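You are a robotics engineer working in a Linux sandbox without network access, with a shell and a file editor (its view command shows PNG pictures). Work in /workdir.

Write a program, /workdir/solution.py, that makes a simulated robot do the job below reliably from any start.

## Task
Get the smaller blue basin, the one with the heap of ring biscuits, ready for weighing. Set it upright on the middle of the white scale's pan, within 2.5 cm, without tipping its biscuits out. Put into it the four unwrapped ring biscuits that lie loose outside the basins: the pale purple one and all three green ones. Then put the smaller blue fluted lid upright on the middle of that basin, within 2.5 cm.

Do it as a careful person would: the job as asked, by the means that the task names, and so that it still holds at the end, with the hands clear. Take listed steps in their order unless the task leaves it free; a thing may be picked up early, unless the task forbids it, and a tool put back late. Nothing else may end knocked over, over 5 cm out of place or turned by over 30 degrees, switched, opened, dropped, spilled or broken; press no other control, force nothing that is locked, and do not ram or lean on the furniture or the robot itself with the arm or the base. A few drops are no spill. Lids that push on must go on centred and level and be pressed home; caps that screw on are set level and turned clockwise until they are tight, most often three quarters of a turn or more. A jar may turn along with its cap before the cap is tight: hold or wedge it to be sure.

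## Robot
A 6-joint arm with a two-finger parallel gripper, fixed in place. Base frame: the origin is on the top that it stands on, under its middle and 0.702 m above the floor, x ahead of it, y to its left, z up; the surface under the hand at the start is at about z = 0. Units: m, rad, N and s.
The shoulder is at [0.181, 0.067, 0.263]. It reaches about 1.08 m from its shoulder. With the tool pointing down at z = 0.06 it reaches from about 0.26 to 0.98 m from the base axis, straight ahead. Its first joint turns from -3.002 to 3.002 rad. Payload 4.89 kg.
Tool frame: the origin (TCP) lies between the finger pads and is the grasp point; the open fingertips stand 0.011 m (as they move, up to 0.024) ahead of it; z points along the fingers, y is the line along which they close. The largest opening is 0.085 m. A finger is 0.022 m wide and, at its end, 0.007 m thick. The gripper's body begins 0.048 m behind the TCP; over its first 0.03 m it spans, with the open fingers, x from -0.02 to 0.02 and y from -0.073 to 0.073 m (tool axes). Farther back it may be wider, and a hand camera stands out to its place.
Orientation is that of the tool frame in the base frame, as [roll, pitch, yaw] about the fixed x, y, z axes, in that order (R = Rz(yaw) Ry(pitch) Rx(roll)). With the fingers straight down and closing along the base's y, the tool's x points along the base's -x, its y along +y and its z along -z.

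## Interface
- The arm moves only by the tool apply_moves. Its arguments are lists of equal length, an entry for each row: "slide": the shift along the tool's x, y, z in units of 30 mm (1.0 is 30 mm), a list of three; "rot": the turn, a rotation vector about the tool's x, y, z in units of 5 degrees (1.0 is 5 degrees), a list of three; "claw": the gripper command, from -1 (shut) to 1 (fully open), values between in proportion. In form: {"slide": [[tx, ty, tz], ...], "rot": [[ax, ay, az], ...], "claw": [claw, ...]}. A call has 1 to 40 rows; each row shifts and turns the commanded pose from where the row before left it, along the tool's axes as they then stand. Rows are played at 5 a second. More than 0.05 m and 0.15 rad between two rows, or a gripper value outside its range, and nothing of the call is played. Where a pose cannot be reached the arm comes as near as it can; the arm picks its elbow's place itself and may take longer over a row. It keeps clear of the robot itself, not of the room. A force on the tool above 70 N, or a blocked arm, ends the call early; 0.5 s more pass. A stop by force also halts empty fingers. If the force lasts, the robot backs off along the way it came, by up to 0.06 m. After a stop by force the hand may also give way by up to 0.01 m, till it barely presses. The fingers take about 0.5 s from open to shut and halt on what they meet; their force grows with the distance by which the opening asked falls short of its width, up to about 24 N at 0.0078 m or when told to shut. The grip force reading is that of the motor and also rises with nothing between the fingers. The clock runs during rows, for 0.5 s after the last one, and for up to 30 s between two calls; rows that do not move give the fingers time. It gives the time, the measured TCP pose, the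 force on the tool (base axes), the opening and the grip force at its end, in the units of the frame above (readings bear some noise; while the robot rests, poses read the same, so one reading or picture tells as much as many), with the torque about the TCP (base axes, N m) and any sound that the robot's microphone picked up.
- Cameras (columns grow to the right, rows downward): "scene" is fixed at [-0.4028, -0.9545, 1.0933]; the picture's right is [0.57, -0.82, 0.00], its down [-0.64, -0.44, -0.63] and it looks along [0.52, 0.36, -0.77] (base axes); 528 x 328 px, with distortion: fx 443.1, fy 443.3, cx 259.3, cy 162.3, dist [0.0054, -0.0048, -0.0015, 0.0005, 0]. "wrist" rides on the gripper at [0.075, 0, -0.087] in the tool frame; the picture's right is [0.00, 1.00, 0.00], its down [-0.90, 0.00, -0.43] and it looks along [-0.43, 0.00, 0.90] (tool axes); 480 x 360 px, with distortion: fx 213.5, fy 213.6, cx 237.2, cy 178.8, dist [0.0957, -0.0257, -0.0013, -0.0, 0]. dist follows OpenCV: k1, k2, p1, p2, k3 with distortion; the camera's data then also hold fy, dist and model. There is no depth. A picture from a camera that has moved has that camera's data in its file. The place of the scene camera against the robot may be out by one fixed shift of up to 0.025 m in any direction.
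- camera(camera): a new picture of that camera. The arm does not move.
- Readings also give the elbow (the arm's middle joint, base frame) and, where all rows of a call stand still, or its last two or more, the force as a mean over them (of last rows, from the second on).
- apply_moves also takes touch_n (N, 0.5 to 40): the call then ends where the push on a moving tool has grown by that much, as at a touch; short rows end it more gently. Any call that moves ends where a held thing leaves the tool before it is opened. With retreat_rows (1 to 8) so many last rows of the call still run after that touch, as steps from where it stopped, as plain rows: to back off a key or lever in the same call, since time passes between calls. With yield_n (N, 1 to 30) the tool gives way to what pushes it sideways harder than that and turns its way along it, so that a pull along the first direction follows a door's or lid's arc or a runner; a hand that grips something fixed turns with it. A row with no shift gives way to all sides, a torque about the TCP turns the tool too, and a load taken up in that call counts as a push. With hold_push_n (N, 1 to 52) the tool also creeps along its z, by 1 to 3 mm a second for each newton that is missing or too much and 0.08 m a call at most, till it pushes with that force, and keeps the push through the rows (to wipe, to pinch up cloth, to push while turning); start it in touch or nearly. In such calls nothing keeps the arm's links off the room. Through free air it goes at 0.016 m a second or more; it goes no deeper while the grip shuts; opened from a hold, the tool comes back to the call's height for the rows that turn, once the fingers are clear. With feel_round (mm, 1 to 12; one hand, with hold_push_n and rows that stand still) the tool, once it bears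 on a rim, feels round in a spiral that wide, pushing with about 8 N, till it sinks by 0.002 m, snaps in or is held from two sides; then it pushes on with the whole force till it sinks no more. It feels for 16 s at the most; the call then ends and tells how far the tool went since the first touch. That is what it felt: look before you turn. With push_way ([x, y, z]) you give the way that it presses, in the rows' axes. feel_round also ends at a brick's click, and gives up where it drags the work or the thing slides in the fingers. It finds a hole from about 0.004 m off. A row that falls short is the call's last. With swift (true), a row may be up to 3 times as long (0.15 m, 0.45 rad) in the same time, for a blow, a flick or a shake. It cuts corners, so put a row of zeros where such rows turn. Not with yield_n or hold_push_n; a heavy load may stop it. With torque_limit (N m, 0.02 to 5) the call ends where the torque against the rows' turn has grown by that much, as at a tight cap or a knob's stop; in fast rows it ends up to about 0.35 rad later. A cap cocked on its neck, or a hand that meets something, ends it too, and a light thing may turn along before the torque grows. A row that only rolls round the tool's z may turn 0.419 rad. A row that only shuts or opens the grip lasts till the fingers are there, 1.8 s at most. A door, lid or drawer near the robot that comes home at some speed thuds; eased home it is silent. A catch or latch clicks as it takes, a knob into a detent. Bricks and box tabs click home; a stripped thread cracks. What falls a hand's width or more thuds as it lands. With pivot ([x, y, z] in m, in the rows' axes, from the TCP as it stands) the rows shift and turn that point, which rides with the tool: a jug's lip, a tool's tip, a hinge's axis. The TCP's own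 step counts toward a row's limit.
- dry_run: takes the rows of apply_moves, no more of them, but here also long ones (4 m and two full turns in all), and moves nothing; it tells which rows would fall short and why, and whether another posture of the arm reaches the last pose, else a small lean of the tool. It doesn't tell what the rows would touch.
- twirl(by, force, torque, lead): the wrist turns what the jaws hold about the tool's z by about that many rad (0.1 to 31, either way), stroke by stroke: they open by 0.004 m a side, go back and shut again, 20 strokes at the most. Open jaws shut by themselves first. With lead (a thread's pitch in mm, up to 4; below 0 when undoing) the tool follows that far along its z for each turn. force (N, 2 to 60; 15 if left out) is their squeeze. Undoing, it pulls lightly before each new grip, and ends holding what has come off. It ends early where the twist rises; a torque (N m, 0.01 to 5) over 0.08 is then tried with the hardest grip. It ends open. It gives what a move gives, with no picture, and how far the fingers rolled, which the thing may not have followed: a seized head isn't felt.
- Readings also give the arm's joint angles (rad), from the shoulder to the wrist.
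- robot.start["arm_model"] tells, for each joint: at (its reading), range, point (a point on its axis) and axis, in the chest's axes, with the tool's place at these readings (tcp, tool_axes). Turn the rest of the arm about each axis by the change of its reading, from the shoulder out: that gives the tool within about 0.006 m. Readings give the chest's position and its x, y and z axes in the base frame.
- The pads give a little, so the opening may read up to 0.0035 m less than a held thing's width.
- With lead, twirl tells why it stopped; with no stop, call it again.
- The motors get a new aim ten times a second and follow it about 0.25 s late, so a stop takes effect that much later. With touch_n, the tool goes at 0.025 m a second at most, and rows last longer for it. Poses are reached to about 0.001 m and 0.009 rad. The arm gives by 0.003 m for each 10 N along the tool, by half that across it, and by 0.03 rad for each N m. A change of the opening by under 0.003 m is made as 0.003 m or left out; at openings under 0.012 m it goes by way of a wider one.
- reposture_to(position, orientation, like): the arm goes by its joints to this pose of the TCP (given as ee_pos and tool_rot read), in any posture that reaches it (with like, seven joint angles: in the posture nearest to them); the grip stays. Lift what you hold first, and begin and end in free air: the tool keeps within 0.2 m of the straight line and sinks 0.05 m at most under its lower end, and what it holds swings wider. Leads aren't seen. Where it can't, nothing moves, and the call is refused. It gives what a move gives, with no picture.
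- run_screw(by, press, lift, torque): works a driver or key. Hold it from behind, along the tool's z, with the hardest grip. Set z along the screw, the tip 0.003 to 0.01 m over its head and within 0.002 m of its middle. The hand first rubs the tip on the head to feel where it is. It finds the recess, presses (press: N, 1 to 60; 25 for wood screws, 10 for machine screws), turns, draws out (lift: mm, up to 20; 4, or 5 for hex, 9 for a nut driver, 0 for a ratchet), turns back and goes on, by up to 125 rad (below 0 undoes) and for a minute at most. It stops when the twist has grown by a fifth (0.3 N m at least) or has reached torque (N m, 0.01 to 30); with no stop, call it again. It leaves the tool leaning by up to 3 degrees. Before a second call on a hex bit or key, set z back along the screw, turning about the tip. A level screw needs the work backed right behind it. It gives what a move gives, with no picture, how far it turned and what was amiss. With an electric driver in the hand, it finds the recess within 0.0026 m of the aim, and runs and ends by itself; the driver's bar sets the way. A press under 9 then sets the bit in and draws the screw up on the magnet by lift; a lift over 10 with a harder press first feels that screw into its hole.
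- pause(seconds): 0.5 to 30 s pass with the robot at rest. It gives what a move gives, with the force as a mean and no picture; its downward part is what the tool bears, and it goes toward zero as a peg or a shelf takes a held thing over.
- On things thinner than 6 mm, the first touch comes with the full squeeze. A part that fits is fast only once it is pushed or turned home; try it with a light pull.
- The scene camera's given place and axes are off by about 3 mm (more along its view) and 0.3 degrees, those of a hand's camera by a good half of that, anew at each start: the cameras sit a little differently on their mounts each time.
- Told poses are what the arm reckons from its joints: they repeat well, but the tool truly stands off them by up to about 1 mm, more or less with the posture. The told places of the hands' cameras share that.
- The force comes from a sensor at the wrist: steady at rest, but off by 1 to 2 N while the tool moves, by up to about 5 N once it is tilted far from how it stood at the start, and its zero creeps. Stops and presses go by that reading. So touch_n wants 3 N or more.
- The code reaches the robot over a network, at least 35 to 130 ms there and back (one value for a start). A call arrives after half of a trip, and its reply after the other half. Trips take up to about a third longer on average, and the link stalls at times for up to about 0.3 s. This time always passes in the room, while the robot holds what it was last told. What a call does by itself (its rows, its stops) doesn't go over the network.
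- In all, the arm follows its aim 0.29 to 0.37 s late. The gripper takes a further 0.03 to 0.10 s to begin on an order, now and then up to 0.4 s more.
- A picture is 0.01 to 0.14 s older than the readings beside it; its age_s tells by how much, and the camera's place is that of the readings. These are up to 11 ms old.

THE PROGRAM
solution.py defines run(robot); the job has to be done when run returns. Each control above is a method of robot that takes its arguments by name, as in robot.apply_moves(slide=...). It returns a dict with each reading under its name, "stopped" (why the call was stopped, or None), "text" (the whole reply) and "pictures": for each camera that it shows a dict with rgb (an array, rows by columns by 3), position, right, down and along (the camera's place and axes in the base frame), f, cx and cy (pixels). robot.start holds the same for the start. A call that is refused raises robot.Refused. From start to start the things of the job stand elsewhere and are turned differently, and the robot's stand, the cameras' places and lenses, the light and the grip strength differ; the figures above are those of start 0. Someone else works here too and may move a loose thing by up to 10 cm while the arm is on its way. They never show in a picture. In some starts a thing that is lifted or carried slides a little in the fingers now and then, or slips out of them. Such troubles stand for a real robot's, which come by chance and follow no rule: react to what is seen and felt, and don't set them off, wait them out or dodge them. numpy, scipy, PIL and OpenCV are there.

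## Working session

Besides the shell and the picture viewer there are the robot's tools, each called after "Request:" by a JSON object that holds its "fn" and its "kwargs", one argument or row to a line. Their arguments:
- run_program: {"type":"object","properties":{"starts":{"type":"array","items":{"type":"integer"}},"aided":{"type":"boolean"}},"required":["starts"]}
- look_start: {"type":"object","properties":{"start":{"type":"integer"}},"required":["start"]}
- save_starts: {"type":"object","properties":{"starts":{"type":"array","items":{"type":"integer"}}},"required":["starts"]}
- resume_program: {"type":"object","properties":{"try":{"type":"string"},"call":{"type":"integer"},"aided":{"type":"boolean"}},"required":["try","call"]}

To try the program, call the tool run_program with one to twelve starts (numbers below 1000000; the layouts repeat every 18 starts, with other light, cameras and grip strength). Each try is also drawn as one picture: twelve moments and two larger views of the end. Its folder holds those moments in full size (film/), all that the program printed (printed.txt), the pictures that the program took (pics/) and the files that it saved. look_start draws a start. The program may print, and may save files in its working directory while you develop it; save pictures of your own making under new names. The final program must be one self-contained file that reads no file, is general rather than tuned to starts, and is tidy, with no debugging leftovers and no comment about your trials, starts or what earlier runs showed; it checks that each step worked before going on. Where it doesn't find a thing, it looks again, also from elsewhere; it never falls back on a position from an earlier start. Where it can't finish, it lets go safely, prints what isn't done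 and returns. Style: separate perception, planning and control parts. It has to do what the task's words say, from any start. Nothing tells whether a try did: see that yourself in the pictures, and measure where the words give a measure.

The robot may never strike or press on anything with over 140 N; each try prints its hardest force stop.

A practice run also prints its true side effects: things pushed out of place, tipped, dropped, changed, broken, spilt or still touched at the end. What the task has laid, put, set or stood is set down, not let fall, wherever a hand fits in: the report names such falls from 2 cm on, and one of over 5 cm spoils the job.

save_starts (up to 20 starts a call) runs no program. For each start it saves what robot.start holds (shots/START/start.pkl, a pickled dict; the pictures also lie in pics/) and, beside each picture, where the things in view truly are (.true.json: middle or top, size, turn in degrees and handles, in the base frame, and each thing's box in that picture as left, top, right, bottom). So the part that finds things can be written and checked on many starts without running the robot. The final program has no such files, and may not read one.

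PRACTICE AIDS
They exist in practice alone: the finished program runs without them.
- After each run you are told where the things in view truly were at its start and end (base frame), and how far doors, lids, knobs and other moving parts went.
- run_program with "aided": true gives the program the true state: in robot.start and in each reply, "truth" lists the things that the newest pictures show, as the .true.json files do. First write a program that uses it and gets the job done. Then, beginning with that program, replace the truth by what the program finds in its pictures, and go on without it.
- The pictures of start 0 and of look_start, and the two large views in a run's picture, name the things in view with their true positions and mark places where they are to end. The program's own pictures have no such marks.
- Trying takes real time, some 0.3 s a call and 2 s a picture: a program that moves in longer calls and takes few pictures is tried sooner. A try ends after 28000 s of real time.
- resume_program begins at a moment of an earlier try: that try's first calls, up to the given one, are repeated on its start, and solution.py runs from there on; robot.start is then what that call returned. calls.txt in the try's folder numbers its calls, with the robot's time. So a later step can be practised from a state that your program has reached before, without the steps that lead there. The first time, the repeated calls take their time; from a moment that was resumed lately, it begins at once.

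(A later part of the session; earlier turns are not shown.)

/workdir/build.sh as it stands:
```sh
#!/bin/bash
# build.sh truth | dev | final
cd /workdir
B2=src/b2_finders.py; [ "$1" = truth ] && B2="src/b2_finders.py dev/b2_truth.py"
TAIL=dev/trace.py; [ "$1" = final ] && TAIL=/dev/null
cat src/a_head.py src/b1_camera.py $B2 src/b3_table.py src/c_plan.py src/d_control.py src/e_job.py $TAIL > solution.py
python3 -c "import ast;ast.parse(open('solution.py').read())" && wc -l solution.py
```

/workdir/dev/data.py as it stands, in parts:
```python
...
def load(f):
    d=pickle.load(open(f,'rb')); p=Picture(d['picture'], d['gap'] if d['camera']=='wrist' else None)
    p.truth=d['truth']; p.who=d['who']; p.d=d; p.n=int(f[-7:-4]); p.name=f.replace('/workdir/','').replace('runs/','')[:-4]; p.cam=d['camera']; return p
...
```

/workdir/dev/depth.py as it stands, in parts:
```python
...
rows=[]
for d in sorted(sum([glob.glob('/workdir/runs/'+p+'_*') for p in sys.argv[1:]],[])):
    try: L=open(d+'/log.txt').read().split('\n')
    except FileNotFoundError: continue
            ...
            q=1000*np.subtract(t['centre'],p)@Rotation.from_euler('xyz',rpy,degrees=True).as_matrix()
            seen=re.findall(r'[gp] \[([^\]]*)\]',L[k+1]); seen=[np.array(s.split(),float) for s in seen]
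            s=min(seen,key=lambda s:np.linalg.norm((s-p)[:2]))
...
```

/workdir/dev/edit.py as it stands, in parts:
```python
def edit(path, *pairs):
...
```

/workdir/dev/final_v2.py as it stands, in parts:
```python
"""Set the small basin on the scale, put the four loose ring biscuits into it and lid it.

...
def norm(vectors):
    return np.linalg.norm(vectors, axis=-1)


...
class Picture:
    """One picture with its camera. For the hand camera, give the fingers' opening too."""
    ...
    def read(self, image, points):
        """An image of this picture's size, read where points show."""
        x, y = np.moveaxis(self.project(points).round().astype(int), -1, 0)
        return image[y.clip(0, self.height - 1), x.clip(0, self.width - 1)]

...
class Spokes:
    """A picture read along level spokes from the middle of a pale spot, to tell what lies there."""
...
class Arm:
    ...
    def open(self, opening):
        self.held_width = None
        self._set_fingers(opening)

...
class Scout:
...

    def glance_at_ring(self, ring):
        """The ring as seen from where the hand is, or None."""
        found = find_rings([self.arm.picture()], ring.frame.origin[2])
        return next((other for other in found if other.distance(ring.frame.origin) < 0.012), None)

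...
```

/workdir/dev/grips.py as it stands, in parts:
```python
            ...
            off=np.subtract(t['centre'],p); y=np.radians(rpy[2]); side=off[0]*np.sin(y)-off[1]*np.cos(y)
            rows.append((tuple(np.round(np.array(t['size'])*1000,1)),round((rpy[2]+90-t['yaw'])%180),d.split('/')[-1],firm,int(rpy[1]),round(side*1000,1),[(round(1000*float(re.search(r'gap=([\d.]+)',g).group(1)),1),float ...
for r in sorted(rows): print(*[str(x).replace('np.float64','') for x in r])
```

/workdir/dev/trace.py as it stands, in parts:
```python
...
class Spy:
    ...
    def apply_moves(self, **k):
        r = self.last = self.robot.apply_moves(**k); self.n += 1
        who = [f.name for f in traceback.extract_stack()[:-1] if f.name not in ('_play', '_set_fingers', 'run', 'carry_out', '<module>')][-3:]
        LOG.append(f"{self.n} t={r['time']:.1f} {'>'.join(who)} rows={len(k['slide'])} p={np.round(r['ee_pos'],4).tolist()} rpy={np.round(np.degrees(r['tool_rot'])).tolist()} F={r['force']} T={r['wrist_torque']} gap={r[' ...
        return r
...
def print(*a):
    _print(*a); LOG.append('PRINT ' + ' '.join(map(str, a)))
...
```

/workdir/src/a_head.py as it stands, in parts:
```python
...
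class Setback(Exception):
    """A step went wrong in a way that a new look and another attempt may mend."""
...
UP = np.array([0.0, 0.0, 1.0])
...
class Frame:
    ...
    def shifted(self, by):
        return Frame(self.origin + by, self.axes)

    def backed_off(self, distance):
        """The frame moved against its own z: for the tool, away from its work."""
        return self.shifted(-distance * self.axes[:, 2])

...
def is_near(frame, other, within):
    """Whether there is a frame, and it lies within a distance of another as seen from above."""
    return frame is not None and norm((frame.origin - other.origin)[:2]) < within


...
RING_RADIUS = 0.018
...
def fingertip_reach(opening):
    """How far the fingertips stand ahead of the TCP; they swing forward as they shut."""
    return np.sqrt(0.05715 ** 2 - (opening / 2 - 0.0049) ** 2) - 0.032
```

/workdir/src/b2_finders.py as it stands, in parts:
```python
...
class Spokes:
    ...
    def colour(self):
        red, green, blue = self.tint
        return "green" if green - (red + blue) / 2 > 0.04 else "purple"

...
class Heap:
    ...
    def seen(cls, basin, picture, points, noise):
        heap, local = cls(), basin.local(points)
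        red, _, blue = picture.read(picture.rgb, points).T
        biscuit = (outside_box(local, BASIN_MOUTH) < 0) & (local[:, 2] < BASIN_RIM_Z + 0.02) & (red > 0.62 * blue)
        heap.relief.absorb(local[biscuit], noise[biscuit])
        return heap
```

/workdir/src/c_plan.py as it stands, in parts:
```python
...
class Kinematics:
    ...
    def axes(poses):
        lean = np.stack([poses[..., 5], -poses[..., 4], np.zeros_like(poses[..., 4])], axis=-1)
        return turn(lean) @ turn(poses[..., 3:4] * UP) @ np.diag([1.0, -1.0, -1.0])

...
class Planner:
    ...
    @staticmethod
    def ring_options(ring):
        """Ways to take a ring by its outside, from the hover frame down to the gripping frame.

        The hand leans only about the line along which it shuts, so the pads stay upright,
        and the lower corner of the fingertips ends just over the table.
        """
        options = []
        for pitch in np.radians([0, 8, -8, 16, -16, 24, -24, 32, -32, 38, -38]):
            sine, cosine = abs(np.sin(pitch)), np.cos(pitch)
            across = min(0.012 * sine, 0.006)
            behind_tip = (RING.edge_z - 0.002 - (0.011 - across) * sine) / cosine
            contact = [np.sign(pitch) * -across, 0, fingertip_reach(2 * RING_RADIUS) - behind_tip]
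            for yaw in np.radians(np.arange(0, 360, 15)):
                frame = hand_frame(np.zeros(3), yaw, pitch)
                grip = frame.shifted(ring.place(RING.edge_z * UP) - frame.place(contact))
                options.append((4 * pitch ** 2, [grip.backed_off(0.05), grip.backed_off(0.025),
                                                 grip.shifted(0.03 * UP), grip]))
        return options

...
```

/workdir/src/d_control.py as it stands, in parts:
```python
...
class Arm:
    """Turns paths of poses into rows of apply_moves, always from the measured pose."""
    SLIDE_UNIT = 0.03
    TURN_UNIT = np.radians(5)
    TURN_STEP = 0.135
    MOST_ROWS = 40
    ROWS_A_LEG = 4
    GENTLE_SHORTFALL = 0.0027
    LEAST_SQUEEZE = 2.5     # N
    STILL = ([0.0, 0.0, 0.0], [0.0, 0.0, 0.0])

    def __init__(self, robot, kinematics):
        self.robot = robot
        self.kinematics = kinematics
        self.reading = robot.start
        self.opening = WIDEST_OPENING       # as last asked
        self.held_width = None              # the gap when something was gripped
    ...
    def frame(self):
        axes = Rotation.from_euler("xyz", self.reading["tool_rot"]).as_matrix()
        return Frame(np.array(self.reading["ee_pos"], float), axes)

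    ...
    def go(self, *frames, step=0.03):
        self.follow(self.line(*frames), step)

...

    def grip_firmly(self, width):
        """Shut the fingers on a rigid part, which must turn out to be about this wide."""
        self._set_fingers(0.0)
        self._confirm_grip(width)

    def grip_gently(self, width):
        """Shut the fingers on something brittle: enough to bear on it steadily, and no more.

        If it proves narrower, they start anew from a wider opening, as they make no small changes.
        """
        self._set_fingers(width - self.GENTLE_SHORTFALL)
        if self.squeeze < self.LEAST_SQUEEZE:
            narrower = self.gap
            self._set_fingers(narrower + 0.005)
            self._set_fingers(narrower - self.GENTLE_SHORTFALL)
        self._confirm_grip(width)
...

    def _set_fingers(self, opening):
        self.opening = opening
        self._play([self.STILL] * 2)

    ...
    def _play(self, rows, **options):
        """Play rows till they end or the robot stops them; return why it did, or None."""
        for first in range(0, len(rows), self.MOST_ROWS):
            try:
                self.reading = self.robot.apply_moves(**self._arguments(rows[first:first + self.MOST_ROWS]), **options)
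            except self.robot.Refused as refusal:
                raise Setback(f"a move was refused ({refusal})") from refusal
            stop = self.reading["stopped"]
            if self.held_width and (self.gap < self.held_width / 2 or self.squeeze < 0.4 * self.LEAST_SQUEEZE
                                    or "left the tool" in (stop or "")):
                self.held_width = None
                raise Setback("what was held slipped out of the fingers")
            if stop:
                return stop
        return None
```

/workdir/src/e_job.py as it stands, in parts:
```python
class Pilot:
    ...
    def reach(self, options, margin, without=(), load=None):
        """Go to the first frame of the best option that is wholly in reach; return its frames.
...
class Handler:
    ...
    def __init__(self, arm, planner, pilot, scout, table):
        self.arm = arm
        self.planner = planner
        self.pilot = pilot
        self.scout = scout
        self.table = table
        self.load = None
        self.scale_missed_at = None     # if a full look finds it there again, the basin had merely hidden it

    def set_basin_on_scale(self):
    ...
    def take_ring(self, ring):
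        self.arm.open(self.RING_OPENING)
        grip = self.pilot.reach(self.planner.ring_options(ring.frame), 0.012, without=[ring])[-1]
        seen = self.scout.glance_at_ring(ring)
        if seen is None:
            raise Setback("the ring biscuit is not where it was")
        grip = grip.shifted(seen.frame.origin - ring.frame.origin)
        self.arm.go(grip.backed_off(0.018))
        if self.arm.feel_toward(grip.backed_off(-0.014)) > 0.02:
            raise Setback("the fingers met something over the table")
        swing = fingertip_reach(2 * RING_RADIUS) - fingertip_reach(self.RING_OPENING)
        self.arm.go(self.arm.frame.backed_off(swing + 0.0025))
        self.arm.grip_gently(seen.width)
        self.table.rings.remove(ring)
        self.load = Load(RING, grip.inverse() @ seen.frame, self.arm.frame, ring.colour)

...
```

```bash
cd /workdir && cat > dev/radii.py <<'E'
import sys,re,glob,pickle,numpy as np,importlib.util
spec=importlib.util.spec_from_file_location('s','/workdir/dev/final_v2.py'); s=importlib.util.module_from_spec(spec); sys.modules['s']=s; spec.loader.exec_module(s)
rows={34:[],37:[]}
for d in sorted(sum([glob.glob('/workdir/runs/'+p+'_*') for p in sys.argv[1:]],[])):
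    try: L=open(d+'/log.txt').read().split('\n')
    except FileNotFoundError: continue
    for k,l in enumerate(L):
        if 'glance_at_ring' in l:
            try: P=pickle.load(open(f'{d}/p{int(l.split()[0]):03d}.pkl','rb'))
            except FileNotFoundError: continue
            R=[t for t in P['truth'] or [] if t['name']=='ring biscuit']; seen=[np.array(x.split(),float) for x in re.findall(r'[gp] \[([^\]]*)\]',L[k+1])]
            if not R or not seen: continue
            t=min(R,key=lambda t:np.linalg.norm(np.subtract(t['centre'],P['ee_pos'])[:2])); c=min(seen,key=lambda x:np.linalg.norm((x-t['centre'])[:2]))
            sp=s.Spokes(s.Picture(P['picture'],P['gap']),c+0.0075*s.UP); r,g,b=sp.tint
            rows.setdefault(round(t['size'][0]*1000),[]).append((sp.radius*1000,g-(r+b)/2))
for k,v in rows.items(): print(k,len(v),'radius',np.percentile(np.array(v)[:,0],[0,5,50,95,100]).round(2),'greenness',np.percentile(np.array(v)[:,1],[0,5,50,95,100]).round(3))
E
python3 dev/radii.py 01? 02[0-3] 042; cat > solution.py <<'E'
import numpy as np
from scipy.spatial.transform import Rotation
def show(tag, r):
    R = Rotation.from_euler('xyz', r['tool_rot']).as_matrix()
    print(tag, np.round(r['ee_pos'],4), r['force'], r['finger_gap'], r['finger_force'], np.round(1000*(np.array([0.644,-0.77,0.008])-r['ee_pos'])@R,1))
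def run(robot):
    Z=[0,0,0]; c=2*56/85-1
    for margin in (0.5, 1.0, 1.0, 1.5):
        r = robot.apply_moves(slide=[[0,0,-(3.3+margin)/30],Z,Z], rot=[Z]*3, claw=[c]*3)
        r = robot.apply_moves(slide=[Z]*2, rot=[Z]*2, claw=[2*33.6/85-1]*2); show(margin, r)
        r = robot.apply_moves(slide=[Z,Z,[0,0,-0.3],Z], rot=[Z]*4, claw=[c]*4)
        r = robot.apply_moves(slide=[[0,0,2.5/30]]*12, rot=[Z]*12, claw=[c]*12, touch_n=3.0)
E
```

```text
34 59 radius [16.38 16.56 16.87 17.22 17.29] greenness [-0.113 -0.091 -0.075 -0.049 -0.036]
37 168 radius [17.46 17.88 18.65 19.45 20.41] greenness [0.068 0.127 0.163 0.205 0.237]
```

Request:
{"fn": "resume_program", "kwargs": {
  "try": "047_start180170",
  "call": 168
}}

```text
start 180170: the program ran to its end; ended at 277 s after 16 calls; force stops 0; side effects: none; picture: runs/050_start180170/film.png
truly, at the start (base frame, m): small serving basin middle [0.414, -0.442, 0.034], turned 135.0 degrees; scale pan top [0.195, -0.836, 0.043], turned 16.0 degrees; ring biscuit middle [0.455, -0.566, 0.007], turned 52.0 degrees; ring biscuit middle [0.644, -0.77, 0.008], turned -60.0 degrees; ring biscuit middle [0.165, -0.603, 0.014], turned -131.0 degrees; ring biscuit middle [0.549, -0.515, 0.008], turned -132.0 degrees; small fluted lid middle [0.371, -0.766, 0.028], turned 132.0 degrees; ring biscuit middle [0.384, -0.439, 0.026], turned -145.0 degrees; ring biscuit middle [0.412, -0.465, 0.03], turned 149.0 degrees; ring biscuit middle [0.455, -0.439, 0.025], turned 81.0 degrees; ring biscuit middle [0.352, -0.462, 0.019], turned -38.0 degrees; ring biscuit middle [0.43, -0.45, 0.017], turned -118.0 degrees; ring biscuit middle [0.404, -0.433, 0.011], turned -74.0 degrees; ring biscuit middle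 [0.37, -0.448, 0.011], turned 32.0 degrees; ring biscuit middle [0.464, -0.424, 0.011], turned 129.0 degrees; ring biscuit middle [0.396, -0.488, 0.011], turned -28.0 degrees
truly, at the end (base frame, m): small serving basin middle [0.195, -0.842, 0.077], turned -165.0 degrees; scale pan top [0.195, -0.836, 0.043], turned 16.0 degrees; ring biscuit middle [0.165, -0.823, 0.068], turned 67.0 degrees; ring biscuit middle [0.645, -0.771, 0.008], turned -61.0 degrees; ring biscuit middle [0.153, -0.816, 0.053], turned -65.0 degrees; ring biscuit middle [0.194, -0.815, 0.076], turned -118.0 degrees; small fluted lid middle [0.371, -0.766, 0.028], turned 132.0 degrees; full carrier bag middle [0.55, -0.688, 0.029], turned 123.0 degrees; sample packet middle [0.768, -0.845, 0.009], turned 155.0 degrees; food box middle [0.813, -0.7, 0.03], turned -135.0 degrees; lid middle [0.813, -0.7, 0.059], turned -135.0 degrees; sample packet middle [0.831, -0.908, 0.009], turned 135.0 degrees; four-ring packet middle [0.442, -0.657, 0.012], turned 128.0 degrees; glass storage jar middle [0.912, -0.827, 0.082], turned 135.0 degrees; lid middle [0.912, -0.827, 0.167], turned 135.0 degrees; ring biscuit middle [0.224, -0.803, 0.062], turned 122.0 degrees
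0.5 [ 0.6448 -0.7712  0.0313] [-0.3, 0.3, 0.3] 0.0367 5.9 [ 7.5  0.7 22.1]
1.0 [ 0.6445 -0.7709  0.0316] [-0.4, 0.1, -0.4] 0.0367 6.2 [ 7.2  0.6 22.5]
1.0 [ 0.644  -0.771   0.0331] [-0.3, 0.2, 2.0] 0.0359 5.0 [ 7.3  0.9 24. ]
1.5 [ 0.6442 -0.7707  0.0342] [-0.4, 0.2, 2.0] 0.0344 1.6 [ 7.6  0.5 25.1]
```

```bash
cd /workdir && python3 - <<'E'
import sys; sys.path.insert(0,'dev')
from edit import edit
s=open('src/d_control.py').read()
a=s.index('    def grip_firmly'); b=s.index('    def _set_fingers')
s=s[:a]+'''    def grip_firmly(self, width):
        """Shut the fingers on a rigid part, which must turn out to be about this wide."""
        self._grip(0.0, width, leeway=0.006)

    def grip_gently(self, width):
        """Shut the fingers on something brittle: enough to bear on it steadily, and no more."""
        self._grip(width - self.GENTLE_SHORTFALL, width, leeway=0.0016)

    def _grip(self, opening, width, leeway):
        self._set_fingers(opening)
        if self.squeeze < self.LEAST_SQUEEZE or abs(self.gap - width) > leeway:
            raise Setback(f"the grip was {self.squeeze:.1f} N at {self.gap:.3f} m, on a thing {width:.3f} m wide")
        self.held_width = self.gap

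'''+s[b:]
open('src/d_control.py','w').write(s)
edit('src/d_control.py',('LEAST_SQUEEZE = 2.5 ','LEAST_SQUEEZE = 2.0 '),('0.4 * self.LEAST_SQUEEZE','self.LEAST_SQUEEZE / 2'))
edit('src/b2_finders.py',('/ 2 > 0.04 else','/ 2 > 0.02 else'))
edit('src/c_plan.py',
('def ring_options(ring):','def ring_options(ring, failed_grips):'),
('''        and the lower corner of the fingertips ends just over the table.
''','''        and the lower corner of the fingertips ends just over the table. Shutting along the
        line of a grip that has failed costs more.
'''),
('''                options.append((4 * pitch ** 2, [grip.backed_off(0.05), grip.backed_off(0.025),
                                                 grip.shifted(0.03 * UP), grip]))
''','''                cost = 4 * pitch ** 2 + sum(1.5 * (grip.axes[:, 1] @ old.axes[:, 1]) ** 8 for old in failed_grips)
                options.append((cost, [grip.backed_off(0.05), grip.backed_off(0.025), grip.shifted(0.03 * UP), grip]))
'''))
edit('src/e_job.py',
('''        self.load = None
        self.scale_missed_at''','''        self.load = None
        self.ring_grips = []            # all that were tried; one has failed if a ring still lies there
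        self.scale_missed_at'''),
('''        grip = self.pilot.reach(self.planner.ring_options(ring.frame), 0.012, without=[ring])[-1]
''','''        failed_grips = [grip for grip in self.ring_grips if is_near(grip, ring.frame, 0.03)]
        grip = self.pilot.reach(self.planner.ring_options(ring.frame, failed_grips), 0.012, without=[ring])[-1]
'''),
('''        grip = grip.shifted(seen.frame.origin - ring.frame.origin)
''','''        grip = grip.shifted(seen.frame.origin - ring.frame.origin)
        self.ring_grips.append(grip)
'''),
('''        swing = fingertip_reach(2 * RING_RADIUS) - fingertip_reach(self.RING_OPENING)
        self.arm.go(self.arm.frame.backed_off(swing + 0.0025))
''','''        swing = fingertip_reach(seen.width) - fingertip_reach(self.RING_OPENING)
        self.arm.go(self.arm.frame.backed_off(swing + 0.0005))      # no more: a finger may stand on a cloth's edge
'''))
E
./build.sh dev; awk 'length>120{print FNR}' src/*.py; sed -i 's/for g in G\[1::2\]/for g in G/' dev/grips.py; sed -i "s/\[-3:\]\n        LOG/XX/" dev/trace.py; grep -n "_play', '_set_fingers'" dev/trace.py | cut -c1-60; sed -i "s/'_play', '_set_fingers',/'_play', '_set_fingers', '_grip',/" dev/trace.py; ./build.sh dev
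```

```text
1757 solution.py
18:        who = [f.name for f in traceback.extract_stack()[
1757 solution.py
```

Request:
{"fn": "run_program", "kwargs": {
  "starts": [180170,116,134,118,120,125],
  "aided": true
}}

```text
start 180170: the program ran to its end; ended at 332 s after 215 calls; force stops 0; side effects: none; picture: runs/051_start180170/film.png
truly, at the start (base frame, m): small serving basin middle [0.414, -0.442, 0.034], turned 135.0 degrees; scale pan top [0.195, -0.836, 0.043], turned 16.0 degrees; ring biscuit middle [0.455, -0.566, 0.007], turned 52.0 degrees; ring biscuit middle [0.644, -0.77, 0.008], turned -60.0 degrees; ring biscuit middle [0.165, -0.603, 0.014], turned -131.0 degrees; ring biscuit middle [0.549, -0.515, 0.008], turned -132.0 degrees; small fluted lid middle [0.371, -0.766, 0.028], turned 132.0 degrees; ring biscuit middle [0.384, -0.439, 0.026], turned -145.0 degrees; ring biscuit middle [0.412, -0.465, 0.03], turned 149.0 degrees; ring biscuit middle [0.455, -0.439, 0.025], turned 81.0 degrees; ring biscuit middle [0.352, -0.462, 0.019], turned -38.0 degrees; ring biscuit middle [0.43, -0.45, 0.017], turned -118.0 degrees; ring biscuit middle [0.404, -0.433, 0.011], turned -74.0 degrees; ring biscuit middle [0.37, -0.448, 0.011], turned 32.0 degrees; ring biscuit middle [0.464, -0.424, 0.011], turned 129.0 degrees; ring biscuit middle [0.396, -0.488, 0.011], turned -28.0 degrees
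truly, at the end (base frame, m): small serving basin middle [0.191, -0.84, 0.077], turned -164.0 degrees; small fluted lid middle [0.193, -0.839, 0.125], turned -163.0 degrees; digital scale middle [0.198, -0.851, 0.024], turned 16.0 degrees; wallet flap middle [0.044, -0.843, 0.026], turned to -0.0 degrees (shut 0.0, open 175.0); paper receipt middle [0.042, -0.812, 0.019], its own corners [[0.083, -0.794, 0.019], [0.052, -0.769, 0.019], [0.001, -0.83, 0.019], [0.031, -0.856, 0.019]], 100% lying open; leather wallet middle [0.04, -0.846, 0.013], turned 132.0 degrees; ring biscuit packet middle [0.069, -0.96, 0.015], turned 144.0 degrees; ring biscuit packet middle [0.081, -1.001, 0.026], turned -171.0 degrees; phone neck holder middle [0.211, -1.109, 0.015], turned 135.0 degrees; ring biscuit packet middle [0.019, -0.962, 0.023], turned -172.0 degrees; four-ring packet middle [0.443, -0.655, 0.012], turned 129.0 degrees; full carrier bag middle [0.55, -0.688, 0.029], turned 123.0 degrees; ring biscuit packet middle [0.035, -1.127, 0.015], turned 149.0 degrees
truly, parts that move: wallet flap turns from 0 (shut) to 175 (open) degrees: -0 at the start, -0 to -0 on the way, -0 at the end; scale tare key slides from 0 (shut) to 2 (open) mm: -0 at the start, -0 to -0 on the way, -0 at the end
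The job is done.
calls 215 time 331.9 cpu 45.7

start 116: the program ran to its end; ended at 431 s after 264 calls; force stops 0; side effects: none; picture: runs/051_start116/film.png
truly, at the start (base frame, m): small serving basin middle [0.414, -0.442, 0.034], turned 135.0 degrees; scale pan top [0.195, -0.836, 0.043], turned 16.0 degrees; ring biscuit middle [0.455, -0.566, 0.007], turned 52.0 degrees; ring biscuit middle [0.644, -0.77, 0.008], turned -60.0 degrees; ring biscuit middle [0.165, -0.603, 0.014], turned -131.0 degrees; ring biscuit middle [0.549, -0.515, 0.008], turned -132.0 degrees; small fluted lid middle [0.371, -0.766, 0.028], turned 132.0 degrees; ring biscuit middle [0.455, -0.439, 0.025], turned 81.0 degrees; ring biscuit middle [0.464, -0.424, 0.011], turned 129.0 degrees; ring biscuit middle [0.384, -0.439, 0.026], turned -145.0 degrees; ring biscuit middle [0.412, -0.465, 0.03], turned 149.0 degrees; ring biscuit middle [0.43, -0.45, 0.017], turned -118.0 degrees; ring biscuit middle [0.404, -0.433, 0.011], turned -74.0 degrees; ring biscuit middle [0.37, -0.448, 0.011], turned 32.0 degrees; ring biscuit middle [0.352, -0.462, 0.019], turned -38.0 degrees; ring biscuit middle [0.396, -0.488, 0.011], turned -28.0 degrees
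truly, at the end (base frame, m): small serving basin middle [0.193, -0.834, 0.077], turned -164.0 degrees; small fluted lid middle [0.194, -0.833, 0.125], turned -164.0 degrees; digital scale middle [0.199, -0.851, 0.024], turned 16.0 degrees; scale power key middle [0.17, -0.938, 0.033], slid to -0.0 (shut 0.0, open 0.002); rubber scrap middle [0.2, -0.673, 0.008], turned 135.0 degrees; wallet flap middle [0.044, -0.843, 0.026], turned to -0.0 degrees (shut 0.0, open 175.0); paper receipt middle [0.042, -0.812, 0.019], its own corners [[0.083, -0.794, 0.019], [0.052, -0.769, 0.019], [0.001, -0.83, 0.019], [0.031, -0.856, 0.019]], 100% lying open; ring biscuit packet middle [0.069, -0.96, 0.015], turned 144.0 degrees; ring biscuit packet middle [0.081, -1.001, 0.026], turned -171.0 degrees; four-ring packet middle [0.446, -0.653, 0.012], turned 129.0 degrees; ring biscuit packet middle [0.019, -0.962, 0.023], turned -172.0 degrees; phone neck holder middle [0.211, -1.109, 0.015], turned 135.0 degrees; full carrier bag middle [0.553, -0.686, 0.029], turned 123.0 degrees; crumpled film bag middle [0.131, -0.46, 0.008], its own corners [[0.121, -0.392, 0.008], [0.067, -0.436, 0.009], [0.137, -0.522, 0.007], [0.191, -0.478, 0.007]], 100% lying open
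truly, parts that move: wallet flap turns from 0 (shut) to 175 (open) degrees: -0 at the start, -0 to -0 on the way, -0 at the end; scale tare key slides from 0 (shut) to 2 (open) mm: -0 at the start, -0 to -0 on the way, -0 at the end; scale power key slides from 0 (shut) to 2 (open) mm: -0 at the start, -0 to -0 on the way, -0 at the end
Looking again, as what was held slipped out of the fingers.
The job is done.
calls 264 time 431.2 cpu 82.4

start 134: the program ran to its end; ended at 326 s after 201 calls; force stops 0; side effects: none; picture: runs/051_start134/film.png
truly, at the start (base frame, m): small serving basin middle [0.414, -0.442, 0.034], turned 135.0 degrees; scale pan top [0.195, -0.836, 0.043], turned 16.0 degrees; ring biscuit middle [0.455, -0.566, 0.007], turned 52.0 degrees; ring biscuit middle [0.644, -0.77, 0.008], turned -60.0 degrees; ring biscuit middle [0.165, -0.603, 0.014], turned -131.0 degrees; ring biscuit middle [0.549, -0.515, 0.008], turned -132.0 degrees; small fluted lid middle [0.371, -0.766, 0.028], turned 132.0 degrees; ring biscuit middle [0.455, -0.439, 0.025], turned 81.0 degrees; ring biscuit middle [0.384, -0.439, 0.026], turned -145.0 degrees; ring biscuit middle [0.412, -0.465, 0.03], turned 149.0 degrees; ring biscuit middle [0.464, -0.424, 0.011], turned 129.0 degrees; ring biscuit middle [0.43, -0.45, 0.017], turned -118.0 degrees; ring biscuit middle [0.404, -0.433, 0.011], turned -74.0 degrees; ring biscuit middle [0.37, -0.448, 0.011], turned 32.0 degrees; ring biscuit middle [0.352, -0.462, 0.019], turned -38.0 degrees; ring biscuit middle [0.396, -0.488, 0.011], turned -28.0 degrees
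truly, at the end (base frame, m): small serving basin middle [0.193, -0.838, 0.077], turned -164.0 degrees; scale pan top [0.195, -0.836, 0.043], turned 16.0 degrees; ring biscuit middle [0.17, -0.825, 0.068], turned 23.0 degrees; ring biscuit middle [0.644, -0.77, 0.008], turned -60.0 degrees; ring biscuit middle [0.167, -0.808, 0.053], turned 134.0 degrees; ring biscuit middle [0.239, -0.865, 0.064], turned -128.0 degrees; small fluted lid middle [0.371, -0.766, 0.028], turned 132.0 degrees; lid middle [0.813, -0.7, 0.059], turned -135.0 degrees; food box middle [0.813, -0.7, 0.03], turned -135.0 degrees; lid middle [0.912, -0.827, 0.167], turned 135.0 degrees; sample packet middle [0.768, -0.845, 0.009], turned 155.0 degrees; full carrier bag middle [0.55, -0.688, 0.029], turned 123.0 degrees; glass storage jar middle [0.912, -0.827, 0.082], turned 135.0 degrees; sample packet middle [0.831, -0.908, 0.009], turned 135.0 degrees; four-ring packet middle [0.442, -0.657, 0.012], turned 128.0 degrees
truly, parts that move: wallet flap turns from 0 (shut) to 175 (open) degrees: -0 at the start, -0 to -0 on the way, -0 at the end; scale tare key slides from 0 (shut) to 2 (open) mm: -0 at the start, -0 to -0 on the way, -0 at the end
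Stopped, as no loose green ring biscuit was found. Not done: put the loose biscuits into the basin; put the lid on the basin.
calls 201 time 325.9 cpu 88.7

start 118: the program ran to its end; ended at 358 s after 227 calls; force stops 0; side effects: none; picture: runs/051_start118/film.png
truly, at the start (base frame, m): small serving basin middle [0.343, -0.442, 0.034], turned 135.0 degrees; scale pan top [0.124, -0.836, 0.043], turned 16.0 degrees; ring biscuit middle [0.41, -0.547, 0.007], turned 49.0 degrees; ring biscuit middle [0.61, -0.773, 0.008], turned 158.0 degrees; ring biscuit middle [0.026, -0.62, 0.014], turned 3.0 degrees; ring biscuit middle [0.536, -0.46, 0.008], turned -68.0 degrees; small fluted lid middle [0.3, -0.766, 0.028], turned 132.0 degrees; crumpled film bag middle [0.06, -0.46, 0.008], its own corners [[0.051, -0.392, 0.008], [-0.004, -0.436, 0.009], [0.066, -0.522, 0.007], [0.12, -0.478, 0.007]], 100% lying open; ring biscuit middle [0.281, -0.462, 0.019], turned -38.0 degrees; ring biscuit middle [0.313, -0.439, 0.026], turned -145.0 degrees; ring biscuit middle [0.3, -0.448, 0.011], turned 32.0 degrees; ring biscuit middle [0.341, -0.465, 0.03], turned 149.0 degrees; rubber scrap middle [0.129, -0.673, 0.008], turned 135.0 degrees; ring biscuit middle [0.325, -0.488, 0.011], turned -28.0 degrees; ring biscuit middle [0.333, -0.433, 0.011], turned -74.0 degrees; ring biscuit middle [0.359, -0.45, 0.017], turned -118.0 degrees
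truly, at the end (base frame, m): small serving basin middle [0.121, -0.837, 0.077], turned -163.0 degrees; small fluted lid middle [0.123, -0.836, 0.125], turned -164.0 degrees; digital scale middle [0.129, -0.851, 0.024], turned 16.0 degrees; scale power key middle [0.1, -0.938, 0.033], slid to -0.0 (shut 0.0, open 0.002); rubber scrap middle [0.129, -0.673, 0.008], turned 135.0 degrees; wallet flap middle [-0.027, -0.843, 0.026], turned to -0.0 degrees (shut 0.0, open 175.0); paper receipt middle [-0.029, -0.812, 0.019], its own corners [[0.012, -0.794, 0.019], [-0.018, -0.769, 0.019], [-0.07, -0.83, 0.019], [-0.039, -0.856, 0.019]], 100% lying open; leather wallet middle [-0.03, -0.846, 0.013], turned 132.0 degrees; ring biscuit packet middle [-0.002, -0.96, 0.015], turned 144.0 degrees; ring biscuit packet middle [0.01, -1.001, 0.026], turned -171.0 degrees; four-ring packet middle [0.373, -0.656, 0.012], turned 132.0 degrees; phone neck holder middle [0.14, -1.109, 0.015], turned 135.0 degrees; ring biscuit packet middle [-0.051, -0.962, 0.023], turned -172.0 degrees; full carrier bag middle [0.482, -0.686, 0.029], turned 123.0 degrees
truly, parts that move: wallet flap turns from 0 (shut) to 175 (open) degrees: -0 at the start, -0 to -0 on the way, -0 at the end; scale tare key slides from 0 (shut) to 2 (open) mm: -0 at the start, -0 to -0 on the way, -0 at the end; scale power key slides from 0 (shut) to 2 (open) mm: -0 at the start, -0 to -0 on the way, -0 at the end
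The job is done.
calls 227 time 357.5 cpu 50.5

start 120: the program ran to its end; ended at 356 s after 223 calls; force stops 0; side effects: none; picture: runs/051_start120/film.png
truly, at the start (base frame, m): small serving basin middle [0.379, -0.406, 0.034], turned 135.0 degrees; scale pan top [0.16, -0.8, 0.043], turned 16.0 degrees; ring biscuit middle [0.573, -0.364, 0.007], turned 44.0 degrees; ring biscuit middle [0.667, -0.753, 0.008], turned 114.0 degrees; ring biscuit middle [0.21, -0.497, 0.014], turned -89.0 degrees; ring biscuit middle [0.521, -0.462, 0.008], turned -122.0 degrees; small fluted lid middle [0.335, -0.73, 0.028], turned 132.0 degrees; ring biscuit middle [0.376, -0.429, 0.03], turned 149.0 degrees; ring biscuit middle [0.42, -0.403, 0.025], turned 81.0 degrees; ring biscuit middle [0.394, -0.415, 0.017], turned -118.0 degrees; ring biscuit middle [0.349, -0.404, 0.026], turned -145.0 degrees; ring biscuit middle [0.361, -0.452, 0.011], turned -28.0 degrees; ring biscuit middle [0.428, -0.388, 0.011], turned 129.0 degrees; ring biscuit middle [0.317, -0.427, 0.019], turned -38.0 degrees; ring biscuit middle [0.369, -0.397, 0.011], turned -74.0 degrees; ring biscuit middle [0.335, -0.412, 0.011], turned 32.0 degrees
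truly, at the end (base frame, m): small serving basin middle [0.158, -0.804, 0.077], turned -165.0 degrees; small fluted lid middle [0.159, -0.804, 0.125], turned -165.0 degrees; scale tare key middle [0.235, -0.874, 0.033], slid to -0.0 (shut 0.0, open 0.002); digital scale middle [0.164, -0.816, 0.024], turned 16.0 degrees; scale power key middle [0.135, -0.903, 0.033], slid to -0.0 (shut 0.0, open 0.002); wallet flap middle [0.009, -0.807, 0.026], turned to -0.0 degrees (shut 0.0, open 175.0); rubber scrap middle [0.165, -0.637, 0.008], turned 135.0 degrees; paper receipt middle [0.007, -0.777, 0.019], its own corners [[0.048, -0.759, 0.019], [0.017, -0.733, 0.019], [-0.035, -0.795, 0.019], [-0.004, -0.82, 0.019]], 100% lying open; leather wallet middle [0.005, -0.81, 0.013], turned 132.0 degrees; ring biscuit packet middle [0.034, -0.925, 0.015], turned 144.0 degrees; ring biscuit packet middle [0.045, -0.965, 0.026], turned -171.0 degrees; phone neck holder middle [0.175, -1.073, 0.015], turned 135.0 degrees; ring biscuit packet middle [-0.016, -0.927, 0.023], turned -172.0 degrees; ring biscuit packet middle [-0.038, -0.892, 0.023], turned 173.0 degrees; four-ring packet middle [0.41, -0.618, 0.012], turned 129.0 degrees; ring biscuit packet middle [-0.033, -1.001, 0.045], turned -128.0 degrees
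truly, parts that move: scale tare key slides from 0 (shut) to 2 (open) mm: -0 at the start, -0 to -0 on the way, -0 at the end; scale power key slides from 0 (shut) to 2 (open) mm: -0 at the start, -0 to -0 on the way, -0 at the end; wallet flap turns from 0 (shut) to 175 (open) degrees: -0 at the start, -0 to -0 on the way, -0 at the end
The job is done.
calls 223 time 355.9 cpu 47.0

start 125: the program ran to its end; ended at 380 s after 223 calls; force stops 0; side effects: none; picture: runs/051_start125/film.png
truly, at the start (base frame, m): small serving basin middle [0.414, -0.442, 0.034], turned 135.0 degrees; scale pan top [0.195, -0.836, 0.043], turned 16.0 degrees; ring biscuit middle [0.526, -0.502, 0.007], turned 136.0 degrees; ring biscuit middle [0.687, -0.593, 0.008], turned 130.0 degrees; ring biscuit middle [0.004, -0.689, 0.014], turned 103.0 degrees; ring biscuit middle [0.472, -0.569, 0.008], turned -54.0 degrees; small fluted lid middle [0.371, -0.766, 0.028], turned 132.0 degrees; ring biscuit middle [0.384, -0.439, 0.026], turned -145.0 degrees; ring biscuit middle [0.352, -0.462, 0.019], turned -38.0 degrees; ring biscuit middle [0.37, -0.448, 0.011], turned 32.0 degrees; ring biscuit middle [0.412, -0.465, 0.03], turned 149.0 degrees; ring biscuit middle [0.404, -0.433, 0.011], turned -74.0 degrees; ring biscuit middle [0.455, -0.439, 0.025], turned 81.0 degrees; ring biscuit middle [0.43, -0.45, 0.017], turned -118.0 degrees; ring biscuit middle [0.396, -0.488, 0.011], turned -28.0 degrees; ring biscuit middle [0.464, -0.424, 0.011], turned 129.0 degrees
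truly, at the end (base frame, m): small serving basin middle [0.195, -0.836, 0.077], turned -164.0 degrees; small fluted lid middle [0.197, -0.835, 0.125], turned -165.0 degrees; digital scale middle [0.199, -0.851, 0.024], turned 16.0 degrees; scale tare key middle [0.27, -0.909, 0.033], slid to -0.0 (shut 0.0, open 0.002); rubber scrap middle [0.2, -0.673, 0.008], turned 135.0 degrees; wallet flap middle [0.044, -0.843, 0.026], turned to -0.0 degrees (shut 0.0, open 175.0); paper receipt middle [0.042, -0.812, 0.019], its own corners [[0.083, -0.794, 0.019], [0.052, -0.769, 0.019], [0.001, -0.83, 0.019], [0.031, -0.856, 0.019]], 100% lying open; leather wallet middle [0.04, -0.846, 0.013], turned 132.0 degrees; ring biscuit packet middle [0.069, -0.96, 0.015], turned 144.0 degrees; ring biscuit packet middle [0.081, -1.001, 0.026], turned -171.0 degrees; four-ring packet middle [0.445, -0.653, 0.012], turned 131.0 degrees; ring biscuit packet middle [0.019, -0.962, 0.023], turned -172.0 degrees; ring biscuit packet middle [-0.003, -0.927, 0.023], turned 173.0 degrees; phone neck holder middle [0.211, -1.109, 0.015], turned 135.0 degrees; full carrier bag middle [0.554, -0.685, 0.029], turned 123.0 degrees; ring biscuit packet middle [0.003, -1.036, 0.045], turned -128.0 degrees
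truly, parts that move: wallet flap turns from 0 (shut) to 175 (open) degrees: -0 at the start, -0 to -0 on the way, -0 at the end; scale power key slides from 0 (shut) to 2 (open) mm: -0 at the start, -0 to -0 on the way, -0 at the end; scale tare key slides from 0 (shut) to 2 (open) mm: -0 at the start, -0 to -0 on the way, -0 at the end
The job is done.
calls 223 time 379.4 cpu 55.1
```

```bash
cd /workdir && python3 dev/report.py 051 | grep -v "confirm scale" | cut -c1-260; grep -n "rings (" runs/051_start134/log.txt | grep -o -E "^[0-9]+|[gp] \[ ?0\.6[3-5][0-9]* +-0\.7[6-8][^]]*\] [-0-9.]+" | tr '\n' ' '; echo; grep -B4 -A1 PRINT runs/051_start116/log.txt | cut -c1-230 | head -8
```

```text
== 051_start116 lid tries 1 dry 0
    192 t=313.8 lay_ring_in_basin>go>follow rows=5 p=[0.6425, -0.7696, 0.0545] rpy=[-180.0, 16.0, 120.0] F=[0.5, -0.2, -0.1] T=[0.05, 0.05, -0.01] gap=0.0319 sq=0.1 stopped i
    PRINT Looking again, as what was held slipped out of the fingers.
    rings seen in basin 13 grips [0.0367, 0.0336, 0.0367, 0.0359, 0.0359] [8.6, 6.5, 8.0, 7.6, 6.7]
== 051_start118 lid tries 1 dry 0
    rings seen in basin 13 grips [0.0372, 0.0364, 0.034, 0.0364] [15.7, 12.5, 12.3, 13.8]
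== 051_start120 lid tries 1 dry 0
    rings seen in basin 13 grips [0.0358, 0.0358, 0.0368, 0.0339] [3.6, 5.1, 6.8, 5.0]
== 051_start125 lid tries 1 dry 0
    rings seen in basin 13 grips [0.0369, 0.0341, 0.0369, 0.0364] [9.3, 8.1, 9.9, 6.9]
== 051_start134 lid tries 0 dry 0
    201 t=325.9 _draw_back>_release>open rows=2 p=[0.6982, -0.7396, 0.2309] rpy=[-180.0, 27.0, 130.0] F=[-2.2, -0.8, -1.4] T=[0.02, -0.38, 0.14] gap=0.0568 sq=0.0  
    PRINT Stopped, as no loose green ring biscuit was found. Not done: put the loose biscuits into the basin; put the lid on the basin.
    rings seen in basin 11 grips [0.0367, 0.0337, 0.0367] [6.0, 5.5, 7.0]
== 051_start180170 lid tries 1 dry 0
    rings seen in basin 13 grips [0.0367, 0.0336, 0.0367, 0.0357] [5.6, 4.3, 5.4, 3.4]
5 g [ 0.635 -0.772  0.003] 1.38 15 g [ 0.65  -0.77  -0.005] 1.63 24 31 38 g [ 0.645 -0.77  -0.   ] 1.48 45 g [ 0.642 -0.769  0.007] 1.50 52 g [ 0.642 -0.771  0.004] 1.61 93 97 123 127 154 g [ 0.645 -0.772  0.003] 1.25 158 188 192 g [ 0.635 -0.772  0.003] 1.39 199 g [ 0.642 -0.77   0.004] 1.47 204 209 g [ 0.643 -0.771  0.002] 1.19 214 218 g [ 0.636 -0.771  0.003] 1.44 223 228 232 g [ 0.635 -0.772  0.003] 1.40 237 g [ 0.643 -0.77   0.005] 1.26 
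189 t=309.4 _add_ring>take_ring>feel_toward rows=13 p=[0.6431, -0.7706, 0.028] rpy=[180.0, 16.0, 120.0] F=[0.1, 0.0, 1.2] T=[-0.04, 0.02, 0.01] gap=0.0561 sq=0.4 stopped in row 9: the force on the tool changed by as much as was as
190 t=311.0 take_ring>go>follow rows=4 p=[0.6426, -0.7697, 0.032] rpy=[180.0, 16.0, 120.0] F=[0.4, 0.3, -0.1] T=[-0.04, 0.04, -0.03] gap=0.0561 sq=0.1  
191 t=312.6 _add_ring>take_ring>grip_gently rows=2 p=[0.6427, -0.7702, 0.0328] rpy=[180.0, 16.0, 120.0] F=[-0.2, 0.9, 2.9] T=[-0.05, 0.02, -0.02] gap=0.0359 sq=7.6  
192 t=313.8 lay_ring_in_basin>go>follow rows=5 p=[0.6425, -0.7696, 0.0545] rpy=[-180.0, 16.0, 120.0] F=[0.5, -0.2, -0.1] T=[0.05, 0.05, -0.01] gap=0.0319 sq=0.1 stopped in row 3: the held thing left the tool; the commanded pose is
PRINT Looking again, as what was held slipped out of the fingers.
193 t=315.1 _draw_back>_release>open rows=2 p=[0.6426, -0.7697, 0.0547] rpy=[-180.0, 16.0, 120.0] F=[0.2, -0.1, -0.3] T=[0.01, 0.02, -0.01] gap=0.0441 sq=0.1  
--
263 t=431.2 _take_pair>go>follow rows=4 p=[0.2456, -0.8027, 0.2689] rpy=[-180.0, -13.0, -171.0] F=[0.1, 0.1, 0.2] T=[0.0, 0.0, 0.0] gap=0.046 sq=0.1  
```

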